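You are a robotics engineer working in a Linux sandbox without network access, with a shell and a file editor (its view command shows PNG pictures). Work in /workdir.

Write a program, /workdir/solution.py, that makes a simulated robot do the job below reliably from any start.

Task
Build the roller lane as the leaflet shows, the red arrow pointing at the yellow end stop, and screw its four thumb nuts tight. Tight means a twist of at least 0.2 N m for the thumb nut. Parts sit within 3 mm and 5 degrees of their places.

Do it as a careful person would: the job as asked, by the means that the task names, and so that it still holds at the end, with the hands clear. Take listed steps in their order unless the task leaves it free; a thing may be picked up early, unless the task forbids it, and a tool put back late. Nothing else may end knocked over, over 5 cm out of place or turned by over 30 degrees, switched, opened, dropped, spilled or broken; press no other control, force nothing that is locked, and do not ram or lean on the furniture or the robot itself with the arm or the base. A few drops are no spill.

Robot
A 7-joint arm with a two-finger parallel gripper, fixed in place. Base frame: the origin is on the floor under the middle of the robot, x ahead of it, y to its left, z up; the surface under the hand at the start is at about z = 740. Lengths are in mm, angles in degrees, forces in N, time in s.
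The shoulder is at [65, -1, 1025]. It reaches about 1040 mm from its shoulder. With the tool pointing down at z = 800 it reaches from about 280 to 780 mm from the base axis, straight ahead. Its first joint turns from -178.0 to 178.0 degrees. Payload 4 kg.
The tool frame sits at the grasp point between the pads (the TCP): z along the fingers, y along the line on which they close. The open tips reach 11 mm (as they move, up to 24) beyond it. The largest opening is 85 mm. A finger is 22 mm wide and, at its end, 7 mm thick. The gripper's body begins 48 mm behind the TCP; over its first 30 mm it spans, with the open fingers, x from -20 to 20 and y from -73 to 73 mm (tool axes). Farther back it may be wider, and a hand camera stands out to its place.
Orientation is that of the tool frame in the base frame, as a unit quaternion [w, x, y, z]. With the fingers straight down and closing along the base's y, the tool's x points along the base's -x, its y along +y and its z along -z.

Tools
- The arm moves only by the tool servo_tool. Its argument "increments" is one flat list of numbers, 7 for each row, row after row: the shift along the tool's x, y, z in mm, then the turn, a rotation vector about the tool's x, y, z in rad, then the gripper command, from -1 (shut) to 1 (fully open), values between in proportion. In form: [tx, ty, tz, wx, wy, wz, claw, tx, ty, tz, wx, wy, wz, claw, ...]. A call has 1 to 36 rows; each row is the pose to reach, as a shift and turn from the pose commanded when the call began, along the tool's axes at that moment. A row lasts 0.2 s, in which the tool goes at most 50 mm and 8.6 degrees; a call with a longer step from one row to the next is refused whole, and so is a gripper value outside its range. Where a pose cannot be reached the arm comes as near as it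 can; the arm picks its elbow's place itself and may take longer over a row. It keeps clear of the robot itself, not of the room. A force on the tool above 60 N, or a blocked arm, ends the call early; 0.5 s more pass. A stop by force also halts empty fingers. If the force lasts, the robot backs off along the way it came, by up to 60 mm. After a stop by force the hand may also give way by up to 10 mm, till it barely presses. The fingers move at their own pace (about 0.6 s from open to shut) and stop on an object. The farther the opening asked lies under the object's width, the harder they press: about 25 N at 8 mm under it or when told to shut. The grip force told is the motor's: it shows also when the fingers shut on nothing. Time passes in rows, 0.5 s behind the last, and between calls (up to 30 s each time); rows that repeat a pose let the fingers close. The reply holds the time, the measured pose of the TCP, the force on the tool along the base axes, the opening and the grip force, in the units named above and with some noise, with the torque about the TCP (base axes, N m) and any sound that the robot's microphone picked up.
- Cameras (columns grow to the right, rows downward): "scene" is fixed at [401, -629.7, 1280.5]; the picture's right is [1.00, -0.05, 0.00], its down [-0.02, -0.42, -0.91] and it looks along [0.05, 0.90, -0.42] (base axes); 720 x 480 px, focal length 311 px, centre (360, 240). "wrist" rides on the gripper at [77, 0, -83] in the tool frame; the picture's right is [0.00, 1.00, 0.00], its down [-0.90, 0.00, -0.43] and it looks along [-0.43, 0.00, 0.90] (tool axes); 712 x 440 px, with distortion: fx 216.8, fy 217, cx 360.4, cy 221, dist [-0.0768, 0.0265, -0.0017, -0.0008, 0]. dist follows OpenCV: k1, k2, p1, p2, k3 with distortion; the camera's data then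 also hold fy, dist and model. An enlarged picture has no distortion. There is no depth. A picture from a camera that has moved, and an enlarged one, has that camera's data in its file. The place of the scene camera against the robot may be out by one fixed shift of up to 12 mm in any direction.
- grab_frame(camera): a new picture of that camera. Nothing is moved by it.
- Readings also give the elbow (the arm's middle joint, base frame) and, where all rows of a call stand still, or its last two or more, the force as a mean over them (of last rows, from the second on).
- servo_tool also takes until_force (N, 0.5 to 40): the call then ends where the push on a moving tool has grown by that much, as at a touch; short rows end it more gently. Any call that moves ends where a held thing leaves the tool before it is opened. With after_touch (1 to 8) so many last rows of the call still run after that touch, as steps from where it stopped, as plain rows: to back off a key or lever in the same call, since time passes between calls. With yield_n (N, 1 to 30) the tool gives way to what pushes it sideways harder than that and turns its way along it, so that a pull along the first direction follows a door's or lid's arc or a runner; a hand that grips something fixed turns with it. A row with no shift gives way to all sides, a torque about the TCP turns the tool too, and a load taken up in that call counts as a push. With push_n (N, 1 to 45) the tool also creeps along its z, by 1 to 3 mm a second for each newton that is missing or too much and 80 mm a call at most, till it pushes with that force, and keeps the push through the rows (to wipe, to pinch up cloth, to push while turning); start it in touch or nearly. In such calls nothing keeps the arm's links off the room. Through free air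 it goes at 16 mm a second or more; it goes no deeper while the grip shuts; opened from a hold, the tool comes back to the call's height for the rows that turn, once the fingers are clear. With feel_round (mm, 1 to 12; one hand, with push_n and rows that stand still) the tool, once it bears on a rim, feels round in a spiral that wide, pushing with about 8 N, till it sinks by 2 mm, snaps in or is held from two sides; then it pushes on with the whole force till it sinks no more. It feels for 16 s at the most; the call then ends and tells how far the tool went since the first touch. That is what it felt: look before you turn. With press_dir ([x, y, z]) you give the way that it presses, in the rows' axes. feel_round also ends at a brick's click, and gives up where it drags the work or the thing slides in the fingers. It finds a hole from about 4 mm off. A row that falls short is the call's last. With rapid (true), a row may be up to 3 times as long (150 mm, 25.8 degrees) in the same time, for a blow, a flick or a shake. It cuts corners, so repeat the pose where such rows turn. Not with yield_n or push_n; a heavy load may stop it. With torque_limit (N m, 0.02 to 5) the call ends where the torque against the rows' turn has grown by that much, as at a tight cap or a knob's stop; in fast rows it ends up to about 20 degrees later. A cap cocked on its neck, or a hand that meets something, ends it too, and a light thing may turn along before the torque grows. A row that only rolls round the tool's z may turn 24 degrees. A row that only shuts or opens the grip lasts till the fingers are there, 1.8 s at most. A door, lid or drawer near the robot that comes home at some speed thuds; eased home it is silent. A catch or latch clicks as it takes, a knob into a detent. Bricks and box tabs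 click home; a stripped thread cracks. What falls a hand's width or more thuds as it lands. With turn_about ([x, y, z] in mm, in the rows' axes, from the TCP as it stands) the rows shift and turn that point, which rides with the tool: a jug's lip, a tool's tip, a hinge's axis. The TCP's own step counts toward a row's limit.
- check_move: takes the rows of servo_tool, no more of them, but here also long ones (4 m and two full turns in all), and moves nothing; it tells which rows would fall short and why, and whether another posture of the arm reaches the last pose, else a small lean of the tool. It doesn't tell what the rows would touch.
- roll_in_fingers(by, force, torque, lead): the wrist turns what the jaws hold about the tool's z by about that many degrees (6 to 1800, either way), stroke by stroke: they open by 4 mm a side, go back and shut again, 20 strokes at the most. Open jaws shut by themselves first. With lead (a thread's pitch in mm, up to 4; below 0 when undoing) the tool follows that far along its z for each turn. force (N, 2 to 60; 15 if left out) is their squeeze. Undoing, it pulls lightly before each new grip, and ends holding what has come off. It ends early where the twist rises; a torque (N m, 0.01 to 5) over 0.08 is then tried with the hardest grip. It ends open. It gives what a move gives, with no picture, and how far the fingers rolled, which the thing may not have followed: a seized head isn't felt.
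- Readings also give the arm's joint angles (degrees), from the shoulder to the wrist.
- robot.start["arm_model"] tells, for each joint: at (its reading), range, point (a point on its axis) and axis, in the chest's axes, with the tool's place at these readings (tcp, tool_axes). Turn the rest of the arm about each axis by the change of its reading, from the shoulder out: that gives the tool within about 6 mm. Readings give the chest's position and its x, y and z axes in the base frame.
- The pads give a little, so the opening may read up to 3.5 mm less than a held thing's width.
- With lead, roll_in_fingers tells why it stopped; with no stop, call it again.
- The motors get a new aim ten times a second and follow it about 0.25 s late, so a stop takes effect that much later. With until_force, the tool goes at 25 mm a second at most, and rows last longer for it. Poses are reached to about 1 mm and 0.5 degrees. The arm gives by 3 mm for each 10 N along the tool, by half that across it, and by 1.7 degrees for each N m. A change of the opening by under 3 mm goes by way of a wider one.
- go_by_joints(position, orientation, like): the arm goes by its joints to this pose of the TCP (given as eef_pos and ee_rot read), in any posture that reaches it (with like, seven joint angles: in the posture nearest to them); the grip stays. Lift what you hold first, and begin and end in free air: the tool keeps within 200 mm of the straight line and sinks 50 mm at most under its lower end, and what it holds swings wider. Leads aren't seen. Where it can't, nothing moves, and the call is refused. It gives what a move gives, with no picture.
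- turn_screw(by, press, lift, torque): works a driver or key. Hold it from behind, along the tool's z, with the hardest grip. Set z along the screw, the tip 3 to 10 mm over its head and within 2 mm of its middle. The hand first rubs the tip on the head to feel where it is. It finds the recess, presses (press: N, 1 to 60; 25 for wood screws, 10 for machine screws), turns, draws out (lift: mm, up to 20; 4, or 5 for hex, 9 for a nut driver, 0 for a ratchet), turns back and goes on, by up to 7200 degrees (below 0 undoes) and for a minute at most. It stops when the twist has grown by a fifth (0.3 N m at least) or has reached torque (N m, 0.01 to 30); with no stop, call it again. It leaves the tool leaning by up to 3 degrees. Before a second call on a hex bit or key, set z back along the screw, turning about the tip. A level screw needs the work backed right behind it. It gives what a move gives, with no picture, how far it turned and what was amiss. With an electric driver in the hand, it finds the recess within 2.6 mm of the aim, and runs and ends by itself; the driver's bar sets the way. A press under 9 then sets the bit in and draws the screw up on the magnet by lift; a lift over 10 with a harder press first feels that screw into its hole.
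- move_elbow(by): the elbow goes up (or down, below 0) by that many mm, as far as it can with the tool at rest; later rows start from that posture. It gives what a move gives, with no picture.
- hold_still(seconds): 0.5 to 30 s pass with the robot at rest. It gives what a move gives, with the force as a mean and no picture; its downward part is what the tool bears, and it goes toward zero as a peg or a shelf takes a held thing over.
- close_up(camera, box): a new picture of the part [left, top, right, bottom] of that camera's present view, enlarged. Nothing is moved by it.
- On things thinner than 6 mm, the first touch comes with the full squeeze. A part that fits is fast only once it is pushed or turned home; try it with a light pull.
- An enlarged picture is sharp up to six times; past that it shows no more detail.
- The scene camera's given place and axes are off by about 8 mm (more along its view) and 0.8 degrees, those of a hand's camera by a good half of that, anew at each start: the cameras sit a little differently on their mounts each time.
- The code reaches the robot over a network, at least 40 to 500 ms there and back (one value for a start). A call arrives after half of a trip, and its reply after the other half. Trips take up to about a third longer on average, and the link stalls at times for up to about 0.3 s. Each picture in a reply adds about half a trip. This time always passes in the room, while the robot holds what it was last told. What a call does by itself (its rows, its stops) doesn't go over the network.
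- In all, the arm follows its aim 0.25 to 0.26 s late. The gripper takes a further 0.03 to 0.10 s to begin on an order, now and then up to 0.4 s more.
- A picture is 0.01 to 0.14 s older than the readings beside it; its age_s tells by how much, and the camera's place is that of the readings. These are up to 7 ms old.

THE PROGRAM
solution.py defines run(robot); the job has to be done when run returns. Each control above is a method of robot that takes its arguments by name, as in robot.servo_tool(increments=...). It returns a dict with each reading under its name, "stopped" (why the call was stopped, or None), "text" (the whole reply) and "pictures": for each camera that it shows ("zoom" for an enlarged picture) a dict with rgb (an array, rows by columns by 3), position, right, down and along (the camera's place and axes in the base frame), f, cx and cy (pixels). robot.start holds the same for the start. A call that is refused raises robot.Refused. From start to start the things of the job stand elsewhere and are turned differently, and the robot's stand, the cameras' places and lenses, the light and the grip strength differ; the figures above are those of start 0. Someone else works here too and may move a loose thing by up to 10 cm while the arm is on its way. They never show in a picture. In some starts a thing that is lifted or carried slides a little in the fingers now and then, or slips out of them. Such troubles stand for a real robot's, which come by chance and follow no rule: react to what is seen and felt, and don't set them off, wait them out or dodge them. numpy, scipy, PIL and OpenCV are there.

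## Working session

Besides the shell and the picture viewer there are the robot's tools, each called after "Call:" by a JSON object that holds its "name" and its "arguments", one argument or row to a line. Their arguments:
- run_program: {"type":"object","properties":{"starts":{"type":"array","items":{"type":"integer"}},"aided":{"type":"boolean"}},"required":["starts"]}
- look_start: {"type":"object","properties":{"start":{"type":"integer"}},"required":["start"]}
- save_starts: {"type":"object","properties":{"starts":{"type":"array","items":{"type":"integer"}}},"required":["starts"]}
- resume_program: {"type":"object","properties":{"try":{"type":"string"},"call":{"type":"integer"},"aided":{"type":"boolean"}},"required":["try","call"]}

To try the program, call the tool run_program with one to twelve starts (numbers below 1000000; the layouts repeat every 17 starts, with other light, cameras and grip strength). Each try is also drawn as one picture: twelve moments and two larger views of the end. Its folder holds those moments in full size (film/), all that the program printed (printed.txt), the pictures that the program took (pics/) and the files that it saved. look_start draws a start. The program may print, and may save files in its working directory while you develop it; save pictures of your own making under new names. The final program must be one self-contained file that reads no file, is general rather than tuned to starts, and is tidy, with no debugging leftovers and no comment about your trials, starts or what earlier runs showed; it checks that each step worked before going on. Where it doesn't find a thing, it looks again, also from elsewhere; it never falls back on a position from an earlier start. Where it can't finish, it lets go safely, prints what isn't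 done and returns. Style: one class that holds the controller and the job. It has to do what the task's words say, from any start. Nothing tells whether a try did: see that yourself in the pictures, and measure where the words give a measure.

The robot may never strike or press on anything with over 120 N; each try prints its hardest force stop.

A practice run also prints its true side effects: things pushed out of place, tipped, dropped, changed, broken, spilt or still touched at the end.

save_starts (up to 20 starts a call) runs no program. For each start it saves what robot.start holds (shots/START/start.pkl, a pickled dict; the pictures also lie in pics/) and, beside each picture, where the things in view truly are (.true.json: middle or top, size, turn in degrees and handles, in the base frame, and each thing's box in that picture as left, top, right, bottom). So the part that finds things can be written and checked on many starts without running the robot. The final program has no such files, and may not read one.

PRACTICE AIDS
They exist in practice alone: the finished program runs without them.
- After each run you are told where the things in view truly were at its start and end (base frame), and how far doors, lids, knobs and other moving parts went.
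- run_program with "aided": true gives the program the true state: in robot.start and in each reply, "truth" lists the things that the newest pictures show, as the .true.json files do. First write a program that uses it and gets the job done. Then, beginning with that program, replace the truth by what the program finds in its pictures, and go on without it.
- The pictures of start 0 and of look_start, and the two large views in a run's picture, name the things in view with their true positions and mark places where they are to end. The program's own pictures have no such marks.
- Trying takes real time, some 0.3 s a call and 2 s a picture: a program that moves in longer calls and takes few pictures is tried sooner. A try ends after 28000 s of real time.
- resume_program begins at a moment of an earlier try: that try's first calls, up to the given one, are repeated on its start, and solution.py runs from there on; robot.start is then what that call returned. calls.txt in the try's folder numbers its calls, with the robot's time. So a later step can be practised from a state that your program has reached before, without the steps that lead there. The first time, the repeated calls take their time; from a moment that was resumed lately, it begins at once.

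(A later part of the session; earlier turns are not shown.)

```bash
cd /workdir && sed -n 1,420p vis.py
```

```text
"""Builds the roller lane. Lengths are in mm, angles in degrees, poses are 4 x 4 matrices."""
from itertools import product
from types import SimpleNamespace as Record

import cv2
import numpy as np
from scipy.spatial import ConvexHull
from scipy.spatial.transform import Rotation

inv, norm = np.linalg.inv, np.linalg.norm
cv2.setNumThreads(1)


# ------------------------------------------------------------------ poses and solids

def pose(x=0.0, y=0.0, z=0.0, about_x=0.0, about_y=0.0, about_z=0.0):
    """A shift and a rotation vector as a pose; arrays give a stack of poses."""
    shift, turn = (np.stack(np.broadcast_arrays(*v), -1) for v in ((x, y, z), (about_x, about_y, about_z)))
    T = np.tile(np.eye(4), (shift + turn).shape[:-1] + (1, 1))
    T[..., :3, :3] = Rotation.from_rotvec(np.radians(turn, dtype=float)).as_matrix()
    T[..., :3, 3] = shift
    return T


def unpose(T):
    return np.r_[T[:3, 3], np.degrees(Rotation.from_matrix(T[:3, :3]).as_rotvec())]


def carry(T, points):
    return points @ np.ascontiguousarray(np.swapaxes(T[..., :3, :3], -1, -2)) + T[..., None, :3, 3]


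def heading(v):
    return np.degrees(np.arctan2(v[1], v[0]))


def level(T):
    """The pose without its tilt."""
    return pose(*T[:3, 3], about_z=heading(T[:, 0]))


def grid(*axes):
    return np.stack(np.meshgrid(*axes, indexing='ij'), -1).reshape(-1, len(axes)).astype(float)


def span(half, step):
    count = int(np.ceil(half / step))
    return np.linspace(-half, half, 2 * count + 1)


def circle(radius, z, count=12):
    a = np.arange(count) * 2 * np.pi / count
    return np.c_[radius * np.cos(a), radius * np.sin(a), np.full(count, z)]


def ramp(x, low, high):
    return np.clip((x - low) / (high - low), 0, 1)


def solid(x, y, z, axis=None):
    """A box, or the cylinder along that axis inside it; a lone number is a half width."""
    ends = np.array([(-r, r) if np.isscalar(r) else sorted(r) for r in (x, y, z)], float)
    return ends.mean(1), np.diff(ends)[:, 0] / 2, axis


def turned(solids, T):
    """The solids shifted, and turned by right angles."""
    axes = abs(T[:3, :3]).round()
    return [(carry(T, middle[None])[0], axes @ half, axis if axis is None else axes[:, axis].argmax())
            for middle, half, axis in solids]


def distance(solids, points, limit=5.0):
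    """How far the points are from the nearest solid, up to the limit; below 0 inside."""
    flat = np.ascontiguousarray(points.reshape(-1, 3).T, np.float32)
    low, high = flat.min(1, initial=np.inf), flat.max(1, initial=-np.inf)
    nearest = np.full(flat.shape[1], limit, np.float32)
    for middle, half, axis in solids:
        if (middle + half + limit > low).all() and (middle - half - limit < high).all():
            q = abs(flat - middle[:, None].astype(np.float32))
            if axis is not None:
                q[axis - 1], q[axis - 2] = np.hypot(q[axis - 1], q[axis - 2]), -1000
            q -= half[:, None].astype(np.float32)
            nearest = np.minimum(nearest, norm(np.maximum(q, 0), axis=0) + np.minimum(q.max(0), 0))
    return nearest.reshape(points.shape[:-1])


def stroke(a, b, step):
    """Points and tangents along a straight edge."""
    count = max(2, round(step * np.sqrt(norm(b - a))))
    along = (np.arange(count)[:, None] + 0.5) / count
    return np.c_[a + along * (b - a), np.tile((b - a) / norm(b - a), (count, 1))]


def ring(middle, radius, axis, step):
    """Points and tangents along a round edge."""
    out = np.roll(circle(1, 0, round(7 * step * np.sqrt(radius))), axis + 1, 1)
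    return np.c_[middle + radius * out, np.cross(np.eye(3)[axis], out)]


def outline(model, eye, step):
    """The model's edges and contours for an eye at that place in the model's own frame."""
    edges = [ring(np.array(middle, float), radius, 2, step) for middle, radius in model.holes]
    edges += [stroke(a, b, step) for a, b in zip(model.drawing, np.roll(model.drawing, 1, 0))]
    for i, (middle, half, axis) in enumerate(model.solids):
        if axis is None:
            corners = middle + half * grid(*[(-1, 1)] * 3)
            own = [stroke(corners[k], corners[k + bit], step)
                   for bit in (1, 2, 4) for k in range(8) if not k & bit]
        else:
            along, radius = np.eye(3)[axis], half[axis - 1]
            ends = [middle + side * half[axis] * along for side in (-1, 1)]
            out = (eye - middle) * (1 - along)
            lean = min(radius / max(norm(out), 1e-6), 1)
            own = [ring(end, radius, axis, step) for end in ends]
            for side in (-1, 1) if lean < 1 else ():
                rim = lean * (lean * out + side * np.sqrt(1 - lean ** 2) * np.cross(along, out))
                own.append(stroke(ends[0] + rim, ends[1] + rim, step))
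        own = np.vstack(own)
        others = model.solids[:i] + model.solids[i + 1:]
        edges.append(own[distance(others, own[:, :3]) > 0.05])
    return np.vstack(edges)


# ------------------------------------------------------------------ the things

def model(solids, colour=None, inside=None, around=(), holes=(), drawing=(), step=1.5, turns=180, **more):
    """Shape and look of a thing: points that show its colour, and groups of points that don't."""
    return Record(solids=solids, colour=colour, inside=inside, around=around, holes=holes,
                  drawing=np.array(drawing, float), step=step, turns=turns, **more)


def bar(length, width, z, gap):
    """Probe points on and around a slender thing."""
    along = np.linspace(-1, 1, 13) * (length - 3)
    around = [grid(along[1::2], [side * (width + gap)], [z]) for side in (-1, 1)]
    around.append(grid([-length - 2 * gap - 2, length + 2 * gap + 2], [-0.7 * width, 0.7 * width], [z]))
    return dict(inside=grid(along, [-0.4 * width, 0.4 * width], [z]), around=around)


def plate(height, colour, pads):
    solids = [solid(66, 3, (0, height)), solid(66, 11, (0, 4)), solid(85, 3, (25, 35))]
    solids += [solid((29 * side, 53 * side), 6, (50, 66)) for side in pads]
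    inside = np.vstack([grid(span(62, 21), [0], [height - 1]), grid([-81, -72, 72, 81], [0], [33]),
                        grid([-62, 0, 62], [-8, 8], [3]), grid([-15, 15], [0], [20])])
    return model(solids, colour, inside, [circle(110, 20)], rests=[0], radius=85, width=6, tips=height - 22,
                 form='plate')


def flat_plate(upright):
    """The plate on its face, with its foot towards -y."""
    half, tab = upright.solids[0][1][2], 30 - upright.solids[0][1][2]
    inside = np.vstack([grid(span(62, 31), span(half - 3, half), [0]), grid([-81, -72, 72, 81], [tab], [0])])
    around = [grid(span(60, 30), [-half - 10], [0]), grid(span(60, 30), [half + 7], [0]),
              grid([-78, 78], [tab - 14, tab + 13], [0]), grid([-93, 93], [tab], [0])]
    solids = turned(upright.solids, pose(y=-half, about_x=-90))
    return model(solids, upright.colour, inside, around, rests=[8], radius=85, width=2 * half, tips=-5,
                 form='on side', ridge=solids[1], turns=360)


def roller(colour):
    solids = [solid(64, 14, 14, 0), solid(67.5, 12, 12, 0), solid(85, 4, 4, 0)]
    return model(solids, colour, **bar(64, 14, 0, 5), step=1.5, rests=[20, 14], radius=85, width=28, tips=-8,
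                 form='roller')


def strip(width, height, colour, tips):
    holes = [((x, 0, height), 4.5) for x in (-143, 143)]
    probes = bar(155, width / 2, height / 2, 7)
    probes['inside'] = probes['inside'] * (0.88, 1, 1)
    probes['inside'] = np.vstack([probes['inside'], grid([-152, 152], [-4, 4], [height / 2])])
    return model([solid(155, width / 2, (0, height))], colour, **probes, holes=holes, step=2,
                 rests=[12, 0], radius=155, width=width, tips=tips, form='strip')


def strip_on_edge(upright):
    _, (length, height, width), _ = upright.solids[0]
    ridge = solid(length, width, height)
    return model([ridge], upright.colour, **bar(length, width, 0, 9), step=2, rests=[height], radius=length,
                 width=2 * width, tips=3 - height, form='on side', ridge=ridge)


def sleeve(solids, hole, colour, width, tips):
    middle, (radius, _, half), _ = solids[0]
    top = middle[2] + half
    inside = np.vstack([circle((radius + hole) / 2, top - 0.5), circle(radius - 3, middle[2] - half + 3, 4)])
    around = [circle(radius + 8, top / 2)] + [circle(0.7, top, 3)] * (colour == 'white')
    return model(solids, colour, inside, around, holes=[((0, 0, top), hole)], step=2.5, rests=[0], radius=0,
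                 width=width, tips=tips, form='sleeve', turns=1)


def lying_sleeve(upright):
    """The spacer or nut on its side, with its lower end towards -x."""
    middle, (radius, _, half), _ = upright.solids[0]
    return model(turned(upright.solids, pose(-middle[2], about_y=90)), upright.colour, **bar(half + 1, radius, 0, 5),
                 step=2.5, rests=[radius], radius=half, width=upright.width, tips=2 - radius, form='lying', turns=360)


def upturned_nut(upright):
    """The nut with its brass boss on top."""
    return model(turned(upright.solids, pose(z=16, about_x=180)), 'red', circle(10.8, 11),
                 [circle(21, 6), circle(5.5, 16)], holes=[((0, 0, 16), 3.6)], step=2.5, rests=[0], radius=0,
                 width=upright.width, tips=2, form='sleeve', turns=1)


PARTS = {
    'end stop': plate(70, 'yellow', (-1, 1)),
    'entry plate': plate(39, 'blue', ()),
    'brake roller': roller('orange'),
    'steel roller': roller('steel'),
    'keeper strip': strip(16, 8, 'dark', 1.0),
    'spacer': sleeve([solid(7.75, 7.75, (0, 22), 2)], 4.3, 'white', 16, 6),
    'guide rail': strip(22, 12, 'green', 2),
    'thumb nut': sleeve([solid(13.05, 13.05, (4, 16), 2), solid(8, 8, (0, 4), 2)], 4.55, 'red', 27, 3),
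}

# The ways in which each part may lie after a fall, the right way first.
LIES = {name: [part] for name, part in PARTS.items()}
for kind, lie in (('end stop', flat_plate), ('entry plate', flat_plate), ('spacer', lying_sleeve),
                  ('thumb nut', lying_sleeve), ('thumb nut', upturned_nut), ('keeper strip', strip_on_edge),
                  ('guide rail', strip_on_edge)):
    LIES[kind].append(lie(PARTS[kind]))

STUDS = [(x, y) for y in (78, -78) for x in (-143, 143)]
TEETH = [(-183.5, -173.4), (-161.6, -121.8), (121.8, 161.6), (173.4, 183.5)]
TEETH += [(x - 16.2, x + 16.2) for x in (-92, -46, 0, 46, 92)]
ARROW_SHAPE = [(x, y, 6) for x, y in
               ((-25, -5.4), (-25, 5.4), (6, 5.4), (6, 15), (25, 0), (6, -15), (6, -5.4))]
ARROW = model([], 'red', np.r_[grid([-22, -12, -2, 8, 15], [-3, 3], [6]), grid([9], [-9, 9], [6])],
              [grid([-20, -10, 0], [-10, 10], [6]), grid([-29, 20, 29], [-11, 11], [6])],
              drawing=ARROW_SHAPE, step=3, rests=[0], radius=25, width=10, turns=360)
FRAME = model([solid(183.5, 86, (0, 5))]
              + [solid(183.5, (70 * side, 86 * side), (0, 28)) for side in (-1, 1)]
              + [solid(tooth, (70 * side, 86 * side), (28, 40)) for tooth in TEETH for side in (-1, 1)]
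              + [solid((x - 3, x + 3), (y - 3, y + 3), (40, 94), 2) for x, y in STUDS],
              drawing=ARROW_SHAPE, step=1)


# The leaflet is a sheet that leans back from its lower edge, with a prop behind it.
LEAN = pose(about_x=-32)
LEAFLET = model([solid(212, (0, 90), (0, 300))], 'white',
                np.r_[grid(span(200, 40), [0], [9]), grid([-200, 200], [0], [30, 55, 80])],
                [grid(span(200, 40), [0], [-12]), grid([-224, 224], [0], [15, 40, 65])])

# The leaflet's steps: each part with its places in the frame, whose x is the way of the arrow.
STEPS = [
    ('end stop', [pose(167.5, 0, 5, about_z=90)]),
    ('entry plate', [pose(-167.5, 0, 5, about_z=90)]),
    ('brake roller', [pose(x, 0, 32, about_z=90) for x in (-23, 115)]),
    ('steel roller', [pose(x, 0, 32, about_z=90) for x in (-115, -69, 23, 69)]),
    ('keeper strip', [pose(0, y, 40) for y in (78, -78)]),
    ('spacer', [pose(x, y, 48) for x, y in STUDS]),
    ('guide rail', [pose(0, y, 70) for y in (78, -78)]),
    ('thumb nut', [pose(x, y, 82) for x, y in STUDS]),
]
STUD_TIP, THREAD_START, THREAD_END, THREAD_PITCH = 95, 88, 78, 1.0
NUT_TORQUE = 0.3


def assembly(placed):
    """The frame with these parts in their places, as one model."""
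    solids = FRAME.solids + [one for name, place in placed for one in turned(PARTS[name].solids, place)]
    return model(solids, drawing=ARROW_SHAPE, step=1)


# ------------------------------------------------------------------ the arm

SHOULDER, UPPER_ARM, FOREARM, WRIST = np.array([60, 0, 1024.8]), 420.8, 314.3, 309.5
DOWN, UP = pose(about_y=180), np.array([0, 0, 1.0])


def attitude(yaw, pitch=0.0, roll=0.0):
    """The tool pointing down, its camera looking towards yaw."""
    return pose(about_z=yaw) @ pose(about_x=roll) @ pose(about_y=pitch) @ DOWN


def to_polar(T):
    """Azimuth, radius and height about the shoulder, then yaw, pitch and roll; yaw 0 looks at the robot."""
    out = T[:3, 3] - SHOULDER
    azimuth = heading(out)
    facing = pose(about_z=-azimuth - 180) @ T @ DOWN
    yaw, roll, pitch = Rotation.from_matrix(facing[:3, :3]).as_euler('ZXY', degrees=True)
    return np.array([azimuth, norm(out[:2]), T[2, 3], yaw, pitch, roll])


def from_polar(azimuth, radius, height, yaw, pitch, roll):
    return pose(*SHOULDER[:2], height, about_z=azimuth) @ pose(radius) @ attitude(yaw + 180, pitch, roll)


def joints_for(T):
    """Joint angles with the elbow straight up, or None out of reach."""
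    wrist = T[:3, 3] - WRIST * T[:3, 2] - SHOULDER
    far = norm(wrist)
    if not UPPER_ARM - FOREARM < far < UPPER_ARM + FOREARM:
        return None
    elbow = np.degrees(np.arccos((far ** 2 - UPPER_ARM ** 2 - FOREARM ** 2) / (2 * UPPER_ARM * FOREARM)))
    lift = np.degrees(np.arctan2(norm(wrist[:2]), wrist[2])
                      - np.arccos((far ** 2 + UPPER_ARM ** 2 - FOREARM ** 2) / (2 * far * UPPER_ARM)))
    rest = pose(about_y=-lift - elbow) @ pose(about_z=-heading(wrist)) @ T @ pose(about_z=180)
    a, b, c = Rotation.from_matrix(rest[:3, :3]).as_euler('ZYZ', degrees=True)
    return np.array([heading(wrist), lift, 0, elbow, -a, b, -c])


def strain(T):
    """A cost that grows as the pose nears the arm's limits."""
    joints = joints_for(T)
    if joints is None:
        return 1000.0
    elbow, twist, bend, roll = abs(joints[3:])
    over = np.maximum([-10 - joints[1], 30 - elbow, 3 * (elbow - 138), (twist - 60) / 3, bend - 105, 14 - bend,
                       (roll - 110) / 2], 0)
    return float((over ** 2).sum() / 5 + roll / 60)


def reach(opening):
    """How far the fingertips stand beyond the TCP."""
    return np.sqrt(57.15 ** 2 - (opening / 2 - 4.9) ** 2) - 32


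def hand(opening):
    """The gripper and its camera in the tool frame."""
    gap, tip = opening / 2, reach(opening)
    solids = [solid(22, 45, (-80, -48)), solid(46, 46, (-320, -75), 2), solid((30, 100), 46, (-125, -88))]
    for side in (-1, 1):
        solids += [solid(11, (side * gap, side * (gap + 7)), (tip - 40, tip)),
                   solid(11, (side * gap, side * (gap + 14)), (tip - 45, tip - 14)),
                   solid(19, (side * gap, side * (gap + 31)), (tip - 60, tip - 41)),
                   solid(19, (side * gap, side * (44 + gap * 0.7)), (-80, tip - 54)),
                   solid(19, (side * gap, side * (60 + gap * 0.3)), (-80, tip - 70))]
    return model(solids)


def skin(thing, step):
    """Points all over the thing's solids."""
    points = []
    for middle, half, axis in thing.solids:
        cloud = middle + grid(*[span(h, max(step, h / 3)) for h in half])
        points.append(cloud[abs(distance([(middle, half, axis)], cloud) + 1.5) < 1.6])
    return np.vstack(points)


def grasp(thing, turn, pitch, roll):
    """The tool's pose in the part's frame, before and after the closing pads have turned it flat to them.

    A strip is taken off its middle so that one hole stays in view.
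    """
    slim = thing.form == 'strip'
    depth = 8 - abs(np.sin(np.radians([pitch, roll]))) @ (11, 18 * slim)
    pivot = pose(z=thing.tips + 8, about_z=turn) @ pose(-46 * slim)
    tool = pose(z=-depth, about_y=pitch) @ DOWN @ pose(z=-reach(thing.width))
    return pivot @ pose(about_x=roll) @ tool, pivot @ tool


def corner_grasp(lie):
    """A slanting grasp on a spacer or nut, and the quarter turn about its lower edge that the grasp allows."""
    low = corners_of(lie, 0).min(0)
    edge = pose(low[0], 0, low[2])
    tool = edge @ pose(10.4, 0, 8.4, about_y=38) @ attitude(180) @ pose(z=-reach(lie.width))
    return tool, edge @ pose(about_y=-90) @ inv(edge)


def tipping_arc(lie, at):
    """Poses of the shut hand whose tip pulls the top of the part's ridge over the ridge's foot."""
    middle, half, _ = lie.ridge
    foot, top = carry(at, middle + half * [(0, -1, -1), (0, 1, 1)])
    ground = level(pose(*foot - at[:3, 3]) @ at)
    lever = carry(inv(ground), top[None])[0, 1:]
    angles = np.linspace(heading(lever), 78 + heading(half[1:]), 14)
    y, z = norm(lever) * np.cos(np.radians(angles)), norm(lever) * np.sin(np.radians(angles))
    tips = ground @ pose(0, y, z, about_x=np.interp(angles, (90, 110, 150), (-20, -15, 15))) @ pose(y=-6)
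    return min((tips @ attitude(yaw) @ pose(z=-reach(0)) for yaw in (90, -90)), key=lambda arc: strain(arc[7]))


# ------------------------------------------------------------------ pictures

def project(view, points):
    c = carry(inv(view.pose).astype(np.float32), np.asarray(points, np.float32))
    return view.f * c[..., :2] / np.maximum(c[..., 2:], 1) + view.centre


def lookup(image, pixels):
    """The image's values at these pixels, 0 outside it."""
    flat = pixels.reshape(-1, 2).astype(np.float32)
    padded = np.pad(flat, ((0, -len(flat) % 1024), (0, 0))).reshape(-1, 1024, 2)
    values = cv2.remap(image, padded, None, cv2.INTER_LINEAR)
    return values.reshape((-1,) + image.shape[2:])[:len(flat)].reshape(pixels.shape[:-1] + image.shape[2:])


def cut_out(view, points):
    """The part of the picture around the points."""
    pixels = project(view, points)
    low = np.clip(pixels.min(0) - 16, 0, view.size - 16).astype(int)
    high = np.clip(pixels.max(0) + 16, low + 16, view.size).astype(int)
    return Record(**vars(view) | dict(rgb=view.rgb[low[1]:high[1], low[0]:high[0]], size=high - low,
                                      centre=view.centre - low.astype(np.float32), maps={}))


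def logarithm(view):
    return np.log(view.rgb.astype(np.float32) + 8)


def mat_colour(views):
    """The bluest of the common colours, which is that of the bench mat, as a logarithm."""
    logs = np.vstack([cv2.blur(logarithm(view), (5, 5)).reshape(-1, 3)[::23].copy() for view in views])
    logs = logs[(logs[:, 1] > 3.6) & (logs[:, 1] < 5.3)]
    tints = logs[:, ::2] - logs[:, 1:2]
    counts, a, b = np.histogram2d(*tints.T, 40, [[-0.8, 0.4], [-0.6, 0.6]])
    counts = cv2.GaussianBlur(counts, (0, 0), 1)
    peaks = np.argwhere((counts == cv2.dilate(counts, np.ones((3, 3)))) & (counts >= 0.15 * counts.max()))
    i, j = max(peaks, key=lambda peak: peak[1] - peak[0])
    return np.median(logs[(abs(tints - (a[i], b[j]) - 0.015) < 0.05).all(1)], 0)


def colour_map(view, colour):
    """How well each pixel fits the colour, from 0 to 1; the mat gives the white balance."""
    if colour not in view.maps:
        r, light, b = cv2.split(cv2.GaussianBlur(logarithm(view), (0, 0), 0.7) - view.mat)
        a, b = r - light - 0.13, b - light + 0.14
        vivid, hue, cold = np.hypot(a, b), np.degrees(np.arctan2(b, a)), (b - a) / np.sqrt(2)
```

```bash
cd /workdir && sed -n 420,774p vis.py
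```

```text
        def tint(middle, half, least):
            return ramp(abs((hue - middle + 180) % 360 - 180), half + 8, half) * ramp(vivid, 0.7 * least, least)

        def grey(least, most):
            return (ramp(cold, 0.14, 0.07) * ramp(vivid, 0.32, 0.2)
                    * ramp(light, least - 0.25, least) * ramp(light, most + 0.25, most))

        view.maps[colour] = {
            'red': lambda: tint(-2, 18, 0.45),
            'orange': lambda: tint(-48, 14, 1.0),
            'yellow': lambda: tint(-82, 10, 0.55),
            'green': lambda: tint(-150, 25, 0.35),
            'blue': lambda: tint(128, 25, 0.42),
            'mat': lambda: tint(133, 30, 0.11) * ramp(vivid, 0.42, 0.3),
            'steel': lambda: grey(-0.6, 3),
            'dark': lambda: grey(-1.1, 0.3),
            'white': lambda: grey(0.45, 3),
        }[colour]().astype(np.float32)
    return view.maps[colour]


def bare_mat(views, table):
    """Where the pictures show the mat, as a map of 10 mm squares round the robot."""
    spots = grid(span(1200, 10), span(1200, 10), [table])
    mat = np.max([lookup(colour_map(view, 'mat'), project(view, spots)) for view in views], 0)
    return mat.reshape(241, 241) > 0.6


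def room_on(bare, points):
    """How far the bare mat reaches around each point."""
    room = 10 * cv2.distanceTransform(bare.astype(np.uint8), cv2.DIST_L2, 3)
    return lookup(room, points[..., 1::-1] / 10 + 120)


def find_bench(views, table):
    """The bench's outline as half planes, from the largest stretch of mat in the pictures."""
    mat = cv2.morphologyEx(bare_mat(views, table).astype(np.uint8), cv2.MORPH_OPEN, np.ones((4, 4)))
    patches = cv2.connectedComponents(cv2.dilate(mat, np.ones((9, 9))))[1] * mat
    if not patches.any():
        return np.array([[0, 0, -100.0]])
    return ConvexHull(10 * np.argwhere(patches == np.bincount(patches.ravel())[1:].argmax() + 1) - 1200).equations


def off_bench(bench, spots):
    """How far the spots lie outside the bench; below 0 on it."""
    return (spots[..., :2] @ bench[:, :2].T + bench[:, 2]).max(-1)


def colour_share(view, colour, poses, points):
    pixels = project(view, carry(poses.astype(np.float32), points.astype(np.float32)))
    return lookup(colour_map(view, colour), pixels).mean(-1)


def colour_score(view, thing, poses):
    """How much of the thing's colour lies on it and not around it, for each pose."""
    around = np.array([colour_share(view, thing.colour, poses, points) for points in thing.around])
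    return colour_share(view, thing.colour, poses, thing.inside) - (around.max(0) + around.mean(0)) / 2


def edge_strength(view, pixels, normals, blur):
    """The contrast across edges with these normals, from 0 to 1."""
    blur = 2 ** max(-0.5, round(2 * np.log2(blur)) / 2)
    if blur not in view.maps:
        rgb = view.rgb.astype(np.float32)
        smooth = cv2.GaussianBlur(rgb, (0, 0), blur)
        gain = np.float32(2.5 * max(blur, 1.5) / 8) / (cv2.GaussianBlur(rgb, (0, 0), 4 * blur + 4) + 25)
        gx, gy = gain * cv2.Sobel(smooth, -1, 1, 0), gain * cv2.Sobel(smooth, -1, 0, 1)
        view.maps[blur] = np.dstack([(gx * gx).mean(2), (gx * gy).mean(2), (gy * gy).mean(2)])
    xx, xy, yy = np.moveaxis(lookup(view.maps[blur], pixels), -1, 0)
    nx, ny = normals[..., 0], normals[..., 1]
    across = np.clip(nx * nx * xx + 2 * nx * ny * xy + ny * ny * yy, 0, xx + yy)
    contrast = np.maximum(np.sqrt(across) - np.sqrt(xx + yy - across), 0)
    return contrast / (contrast + 0.12)


def seen_edges(view, thing, at):
    """Points of the thing's edges that the picture shows, their normals in it, and its pixels per mm."""
    eye = (inv(at) @ view.pose)[:3, 3]
    edges = outline(thing, eye, thing.step)
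    pixels = project(view, carry(at, edges[:, :3]))
    along = project(view, carry(at, edges[:, :3] + edges[:, 3:])) - pixels
    length = norm(along, axis=1)
    keep = (pixels > 4).all(1) & (pixels < view.size - 5).all(1) & (length > 0.2 * np.median(length))
    points, normals = edges[keep, :3], along[keep, ::-1] * (1, -1) / length[keep, None]
    rays = points[:, None] + np.geomspace(0.004, 0.9, 48)[:, None] * (eye - points)[:, None]
    for other, where in [(thing, at), *view.hiding]:
        free = distance(other.solids, carry(inv(where) @ at, rays)).min(1, initial=np.inf) > -0.15
        points, normals, rays = points[free], normals[free], rays[free]
    return points, normals, view.f / norm(eye)


def sights_of(views, thing, at):
    """The pictures that show some of the thing, each with the edges it shows."""
    sights = [(view, *seen_edges(view, thing, at)) for view in views]
    return [sight for sight in sights if len(sight[1]) >= 12]


def edge_score(sights, poses, blur, most=200):
    """How well the thing's edges lie on those of the pictures, for each pose."""
    score = np.zeros(len(poses))
    for view, points, normals, scale in sights:
        few = slice(None, None, len(points) // most + 1)
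        pixels = project(view, carry(poses.astype(np.float32), points[few].astype(np.float32)))
        score += edge_strength(view, pixels, normals[few].astype(np.float32), blur * scale).mean(1) / len(sights)
    return score


def search_edges(views, thing, at, offsets, pivot=None, blur=1.2, most=3):
    """The few distinct poses, among these offsets about the pivot, whose edges lie best on the pictures'."""
    pivot = at if pivot is None else pivot
    poses = pivot @ pose(*offsets.T) @ (inv(pivot) @ at)
    sights = sights_of(views, thing, at)
    if not sights:
        return [at]
    score = edge_score(sights, poses, blur) - 0.02 * norm(offsets / (abs(offsets).max(0) + 1e-9), axis=1)
    marks, found = np.hstack([project(view, carry(poses, points[::len(points) // 20 + 1])) / scale
                              for view, points, _, scale in sights]), []
    while len(found) < most and score.max() > -1:
        k = score.argmax()
        found.append(poses[k])
        score[norm(marks - marks[k], axis=2).mean(1) < 2.5 * blur] = -1
    return found


def fit_edges(views, thing, at, slack, pivot=None, mount_slack=(0,) * 6):
    """Moves the thing till its edges lie on those of the pictures.

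    slack says how far it may be off along and about the pivot's axes, mount_slack the same of the camera.
    Returns its pose, the mean contrast on its edges and the camera's correction.
    """
    pivot = at if pivot is None else pivot
    lever, slack = inv(pivot) @ at, np.r_[slack, mount_slack].astype(float)
    free, offset = np.flatnonzero(slack), np.zeros(12)
    sights = sights_of(views, thing, at)
    if not sights:
        return at, 0.0, np.eye(4)
    nudges, taps = np.vstack([np.zeros(12), 0.1 * np.eye(12)[free]]), np.linspace(-2.5, 2.5, 17)
    for width in np.geomspace(1.3, 0.35, 24):
        places, mounts = (pose(*part.T) for part in np.hsplit(offset + nudges, 2))
        stiffness = np.diag(0.5 / slack[free] ** 2)
        pull, contrast = -stiffness @ offset[free], []
        for view, points, normals, scale in sights:
            seen_as = view.pose @ inv(view.pose @ mounts) @ pivot @ places @ lever
            pixels = project(view, carry(seen_as, points))
            slope = ((pixels[1:] - pixels[0]) * normals).sum(-1).T / 0.1 / scale
            steps = taps * max(width, 1 / scale)
            probes = pixels[0][:, None] + steps[:, None] * scale * normals[:, None]
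            strength = edge_strength(view, probes, normals[:, None], 0.2 * scale)
            weight = strength ** 4 / (1.3 - strength) ** 2 * np.exp(-taps ** 2 / 2)
            miss = weight @ steps / (weight.sum(1) + 1e-9)
            trust = (strength * np.exp(-taps ** 2 / 4)).max(1) ** 2
            stiffness += (slope.T * trust) @ slope
            pull += slope.T @ (trust * miss)
            contrast.append(strength[:, 5:12].max(1))
        offset[free] += np.linalg.solve(stiffness, pull)
    return pivot @ pose(*offset[:6]) @ lever, float(np.concatenate(contrast).mean()), pose(*offset[6:])


def silhouette(view, things):
    """1 where the picture shows one of the things, else 0."""
    mask = np.zeros(view.size[::-1], np.float32)
    for thing, at in things:
        for pixels in project(view, carry(at, corners_of(thing, 0))).reshape(-1, 8, 2):
            cv2.fillConvexPoly(mask, cv2.convexHull(pixels.clip(-9999, 9999).astype(np.int32)), 1)
    return mask


def candidates(view, thing, cells, known=(), most=8):
    """Poses in these 20 mm cells at which the picture shows the thing's colour and shape, with scores."""
    step = 4 if thing.radius > 30 else 2.5
    image = colour_map(view, thing.colour) * (1 - silhouette(view, known))
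    spots = (cells[:, None] + grid(*[np.arange(-10, 10, step)] * 2, thing.rests[:1])).reshape(-1, 3)
    core = thing.inside[np.argsort(norm(thing.inside[:, :2], axis=1))[:4]]
    spots = spots[sum(lookup(image, project(view, spots + point)) for point in core) > 1.2]
    if not len(spots):
        return []
    turn = np.clip(np.degrees(14 / max(thing.radius, 1)), 4, 15)
    turns = np.arange(0, thing.turns, turn)
    scores = np.array([colour_score(view, thing, pose(*spots.T, 0, 0, angle)) for angle in turns])
    best, angles = scores.max(0), turns[scores.argmax(0)]
    found = []
    while len(found) < most and best.max() > 0.2:
        k = best.argmax()
        at = pose(*spots[k], 0, 0, angles[k])
        closer = at @ pose(*grid(span(step, step / 3), span(step, step / 3), [0], [0], [0],
                                 span(turn * bool(thing.radius), turn / 4)).T)
        score = colour_score(view, thing, closer)
        top = score > score.max() - 0.02
        at = at @ pose(*np.mean([unpose(inv(at) @ T) for T in closer[top]], 0))
        found.append((float(score.max()), at))
        best[covers(thing, at, spots)] = 0
    return found


def gap_to(things, points, limit=50.0):
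    """How far each point is from the nearest of the things, up to the limit."""
    return np.min([np.full(points.shape[:-1], limit)]
                  + [distance(thing.solids, carry(inv(at), points), limit) for thing, at in things], 0)


def overlaps(thing, at, things):
    """Whether much of the thing at that pose would lie inside one of those others."""
    return (gap_to(things, carry(at, thing.inside * (0.6, 0.5, 1))) < 3).mean() > 0.4


def covers(thing, at, points):
    """Whether another such thing at these points would overlap the one at that pose."""
    q = carry(inv(at), points)
    return np.hypot(np.maximum(abs(q[..., 0]) - 1.5 * thing.radius, 0), q[..., 1]) < 16


def at_height(view, at, z):
    """The pose moved along the camera's line of sight to that height."""
    eye, at = view.pose[:3, 3], at.copy()
    at[:3, 3] = eye + (at[:3, 3] - eye) * (z - eye[2]) / (at[2, 3] - eye[2])
    return at


def locate(views, thing, at, table, along, across, turn, blur=1.2):
    """The exact resting pose of a thing that the first picture shows about there, with its contrast and colour.

    A long thing is sought so many mm along and across itself and so many degrees round.
    """
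    step, long = 1.5 * blur, bool(thing.radius)
    offsets = grid(span(along if long else across, step), span(across, step), [0], [0], [0],
                   span(turn * long, 60 * step / max(thing.radius, 1)))
    found = []
    for rest in thing.rests:
        for guess in search_edges(views, thing, at_height(views[0], at, table + rest), offsets, blur=blur, most=2):
            fit, contrast, _ = fit_edges(views, thing, guess, [2, 2, 0, 0, 0, long])
            colour = float(np.mean([colour_score(view, thing, fit) for view in views]))
            found.append(Record(at=fit, contrast=contrast, colour=colour, score=contrast + 0.15 * colour))
    return max(found, key=lambda f: f.score)


def corners_of(thing, margin):
    """The corners of the boxes round the thing's solids, or round its drawing, widened by the margin."""
    solids = thing.solids or [solid(thing.radius, thing.radius, (0, thing.drawing[0, 2]))]
    return np.vstack([middle + (half + (margin, margin, 0)) * grid(*[(-1, 1)] * 3) for middle, half, _ in solids])


def hidden(camera, thing, at, things):
    """The share of the thing that those others hide from a camera at that pose."""
    points = carry(at, thing.inside)[:, None]
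    rays = points + np.linspace(0, 0.9, 56)[:, None] * (camera[:3, 3] - points)
    return (gap_to(things, rays, 3.0).min(1) < 2).mean()


def in_sight(view, thing, at):
    pixels = project(view, carry(at, thing.inside))
    return ((pixels > 0) & (pixels < view.size)).all() and hidden(view.pose, thing, at, view.hiding) < 0.3


def witnesses(view, views, thing, at):
    """Cut-outs of the thing from this picture and from the two sharpest that were taken elsewhere."""
    chosen = [view]
    for other in sorted(views, key=lambda v: norm(v.pose[:3, 3] - at[:3, 3]) ** 1.5 / v.f):
        if len(chosen) < 3 and all(other.tool is not v.tool for v in chosen) and in_sight(other, thing, at):
            chosen.append(other)
    return [cut_out(v, carry(at, corners_of(thing, 20 + thing.radius / 2))) for v in chosen]


def sightings(views, thing, cells, known, wanted):
    """Where the pictures show such a thing beside the known ones, the likeliest first."""
    guesses = []
    for view in views:
        guesses += [(colour, at, view) for colour, at in candidates(view, thing, cells, known)
                    if colour > 0.3 and in_sight(view, thing, at)]
        view.maps.clear()
    tried, found = [], []
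    for colour, at, view in sorted(guesses, key=lambda guess: -guess[0]):
        if sum(seen.score > 0.95 for seen in found) >= wanted:
            break
        if sum(weight * covers(thing, other, at[None, :3, 3])[0] for other, weight in tried) < 3:
            seen = locate(witnesses(view, views, thing, at), thing, at, cells[0, 2], 40, 6, 4, 1.6)
            seen.score += 0.3 * colour
            tried.append((at, 1 + 2 * (seen.score > 0.9)))
            rivals = [other for other in found if covers(thing, other.at, seen.at[None, :3, 3])[0]]
            if all(seen.score > other.score for other in rivals):
                found = [other for other in found if not any(other is rival for rival in rivals)] + [seen]
    return sorted(found, key=lambda seen: -seen.score)


def likeness(views, thing, at, poses, blur):
    """How well the thing's edges and colour fit the pictures, for each of these poses near the given one."""
    colour = np.mean([colour_score(view, thing, poses) for view in views], 0)
    return edge_score(sights_of(views, thing, at), poses, blur, 60) + 0.3 * colour


def hunches(view, thing, around, half, known, most=8):
    """Rough poses, up to so far from a spot on the table, where the picture may show the thing at some height."""
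    step, eye = 4 if thing.radius > 30 else 2.5, view.pose[:3, 3]
    spots = around + grid(span(half, step), span(half, step), [thing.rests[-1], thing.rests[-1] + 40])
    image = colour_map(view, thing.colour) * (1 - silhouette(view, known))
    core = thing.inside[np.argsort(norm(thing.inside[:, :2], axis=1))[:4]]
    spots = spots[sum(lookup(image, project(view, spots + point)) for point in core) > 1.2]
    if not len(spots):
        return []
    turns = np.arange(0, thing.turns, np.clip(np.degrees(14 / max(thing.radius, 1)), 4, 15))
    whole = [Record(**vars(view) | dict(hiding=[]))]
    scores = np.array([likeness(whole, thing, pose(*around, 0, 0, turn), pose(*spots.T, 0, 0, turn), 0.6 * step)
                       for turn in turns])
    best, found = scores.max(0), []
    while len(found) < most and best.max() > 0.25:
        k = best.argmax()
        found.append(pose(*spots[k], 0, 0, turns[scores[:, k].argmax()]))
        level = eye + (spots - eye) * (spots[k, 2] - eye[2]) / (spots[:, 2:] - eye[2])
        best[covers(thing, found[-1], level)] = 0
    return found


def home_in(views, thing, at, table):
    """The exact pose of a thing that the first picture shows about there, at any height and somewhat tilted."""
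    chance, tilt = np.random.default_rng(0), np.clip(1200 / max(thing.radius, 1), 0, 25)
    may_lean = thing.form not in ('roller', 'lying')
    spread = np.array([3 + thing.radius / 8, 4, 3, 22 * may_lean, tilt, tilt / 3 * bool(thing.radius)])
    poses = np.array([at_height(views[0], at, table + thing.rests[-1] + z) for z in range(0, 100, 4)])
    for share in np.geomspace(1, 0.12, 7):
        poses = chance.choice(poses, 3000) @ pose(*(chance.normal(size=(3000, 6)) * spread * share).T)
        poses = poses[np.argsort(-likeness(views, thing, at, poses, 0.6 + 2.4 * share))[:int(60 * share)]]
        at = poses[0]
    at, contrast, _ = fit_edges(views, thing, at, [2, 2, 2, 3 * may_lean, 3, bool(thing.radius)])
    if not may_lean:
        at = at @ pose(about_x=-np.degrees(np.arctan2(at[2, 1], at[2, 2])))
    colour = float(np.mean([colour_score(view, thing, at) for view in views]))
    return Record(thing=thing, at=at, contrast=contrast, colour=colour, score=contrast + 0.15 * colour)


def fallen_parts(views, name, around, half, known):
    """Such parts, however they lie, within so far of a spot on the table, the likeliest first."""
    alike = [(thing, at) for thing, at in known if thing is PARTS[name]]
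    found = []
    for lie in LIES[name]:
        for at in hunches(views[0], lie, around, half, alike, 12 if lie.colour == 'steel' else 5):
            tilts = circle(40, 0, 5) if lie is PARTS['thumb nut'] else []
            found += [home_in(views, lie, at @ pose(0, 0, 0, *tilt), around[2]) for tilt in [(0, 0, 0), *tilts]]
    sure = []
    for seen in sorted(found, key=lambda seen: -seen.score):
        taken = known + [(other.thing, other.at) for other in sure]
        if seen.score > 0.58 and seen.at[2, 2] > 0.4 and not overlaps(seen.thing, seen.at, taken):
            sure.append(seen)
    return sure


def at_rest(thing, at, table):
    """The pose made exact if the thing lies level on the table or in a rack, else None."""
    points = corners_of(thing, 0)
    for rest in thing.rests:
        exact = level(at)
        exact[2, 3] = table + rest
        allowed = 8 if thing.form == 'on side' else 5.5
        if abs(at[2, 3] - exact[2, 3]) < 3.5 and abs(carry(at, points) - carry(exact, points))[:, 2].max() < allowed:
            return exact
    return None
```

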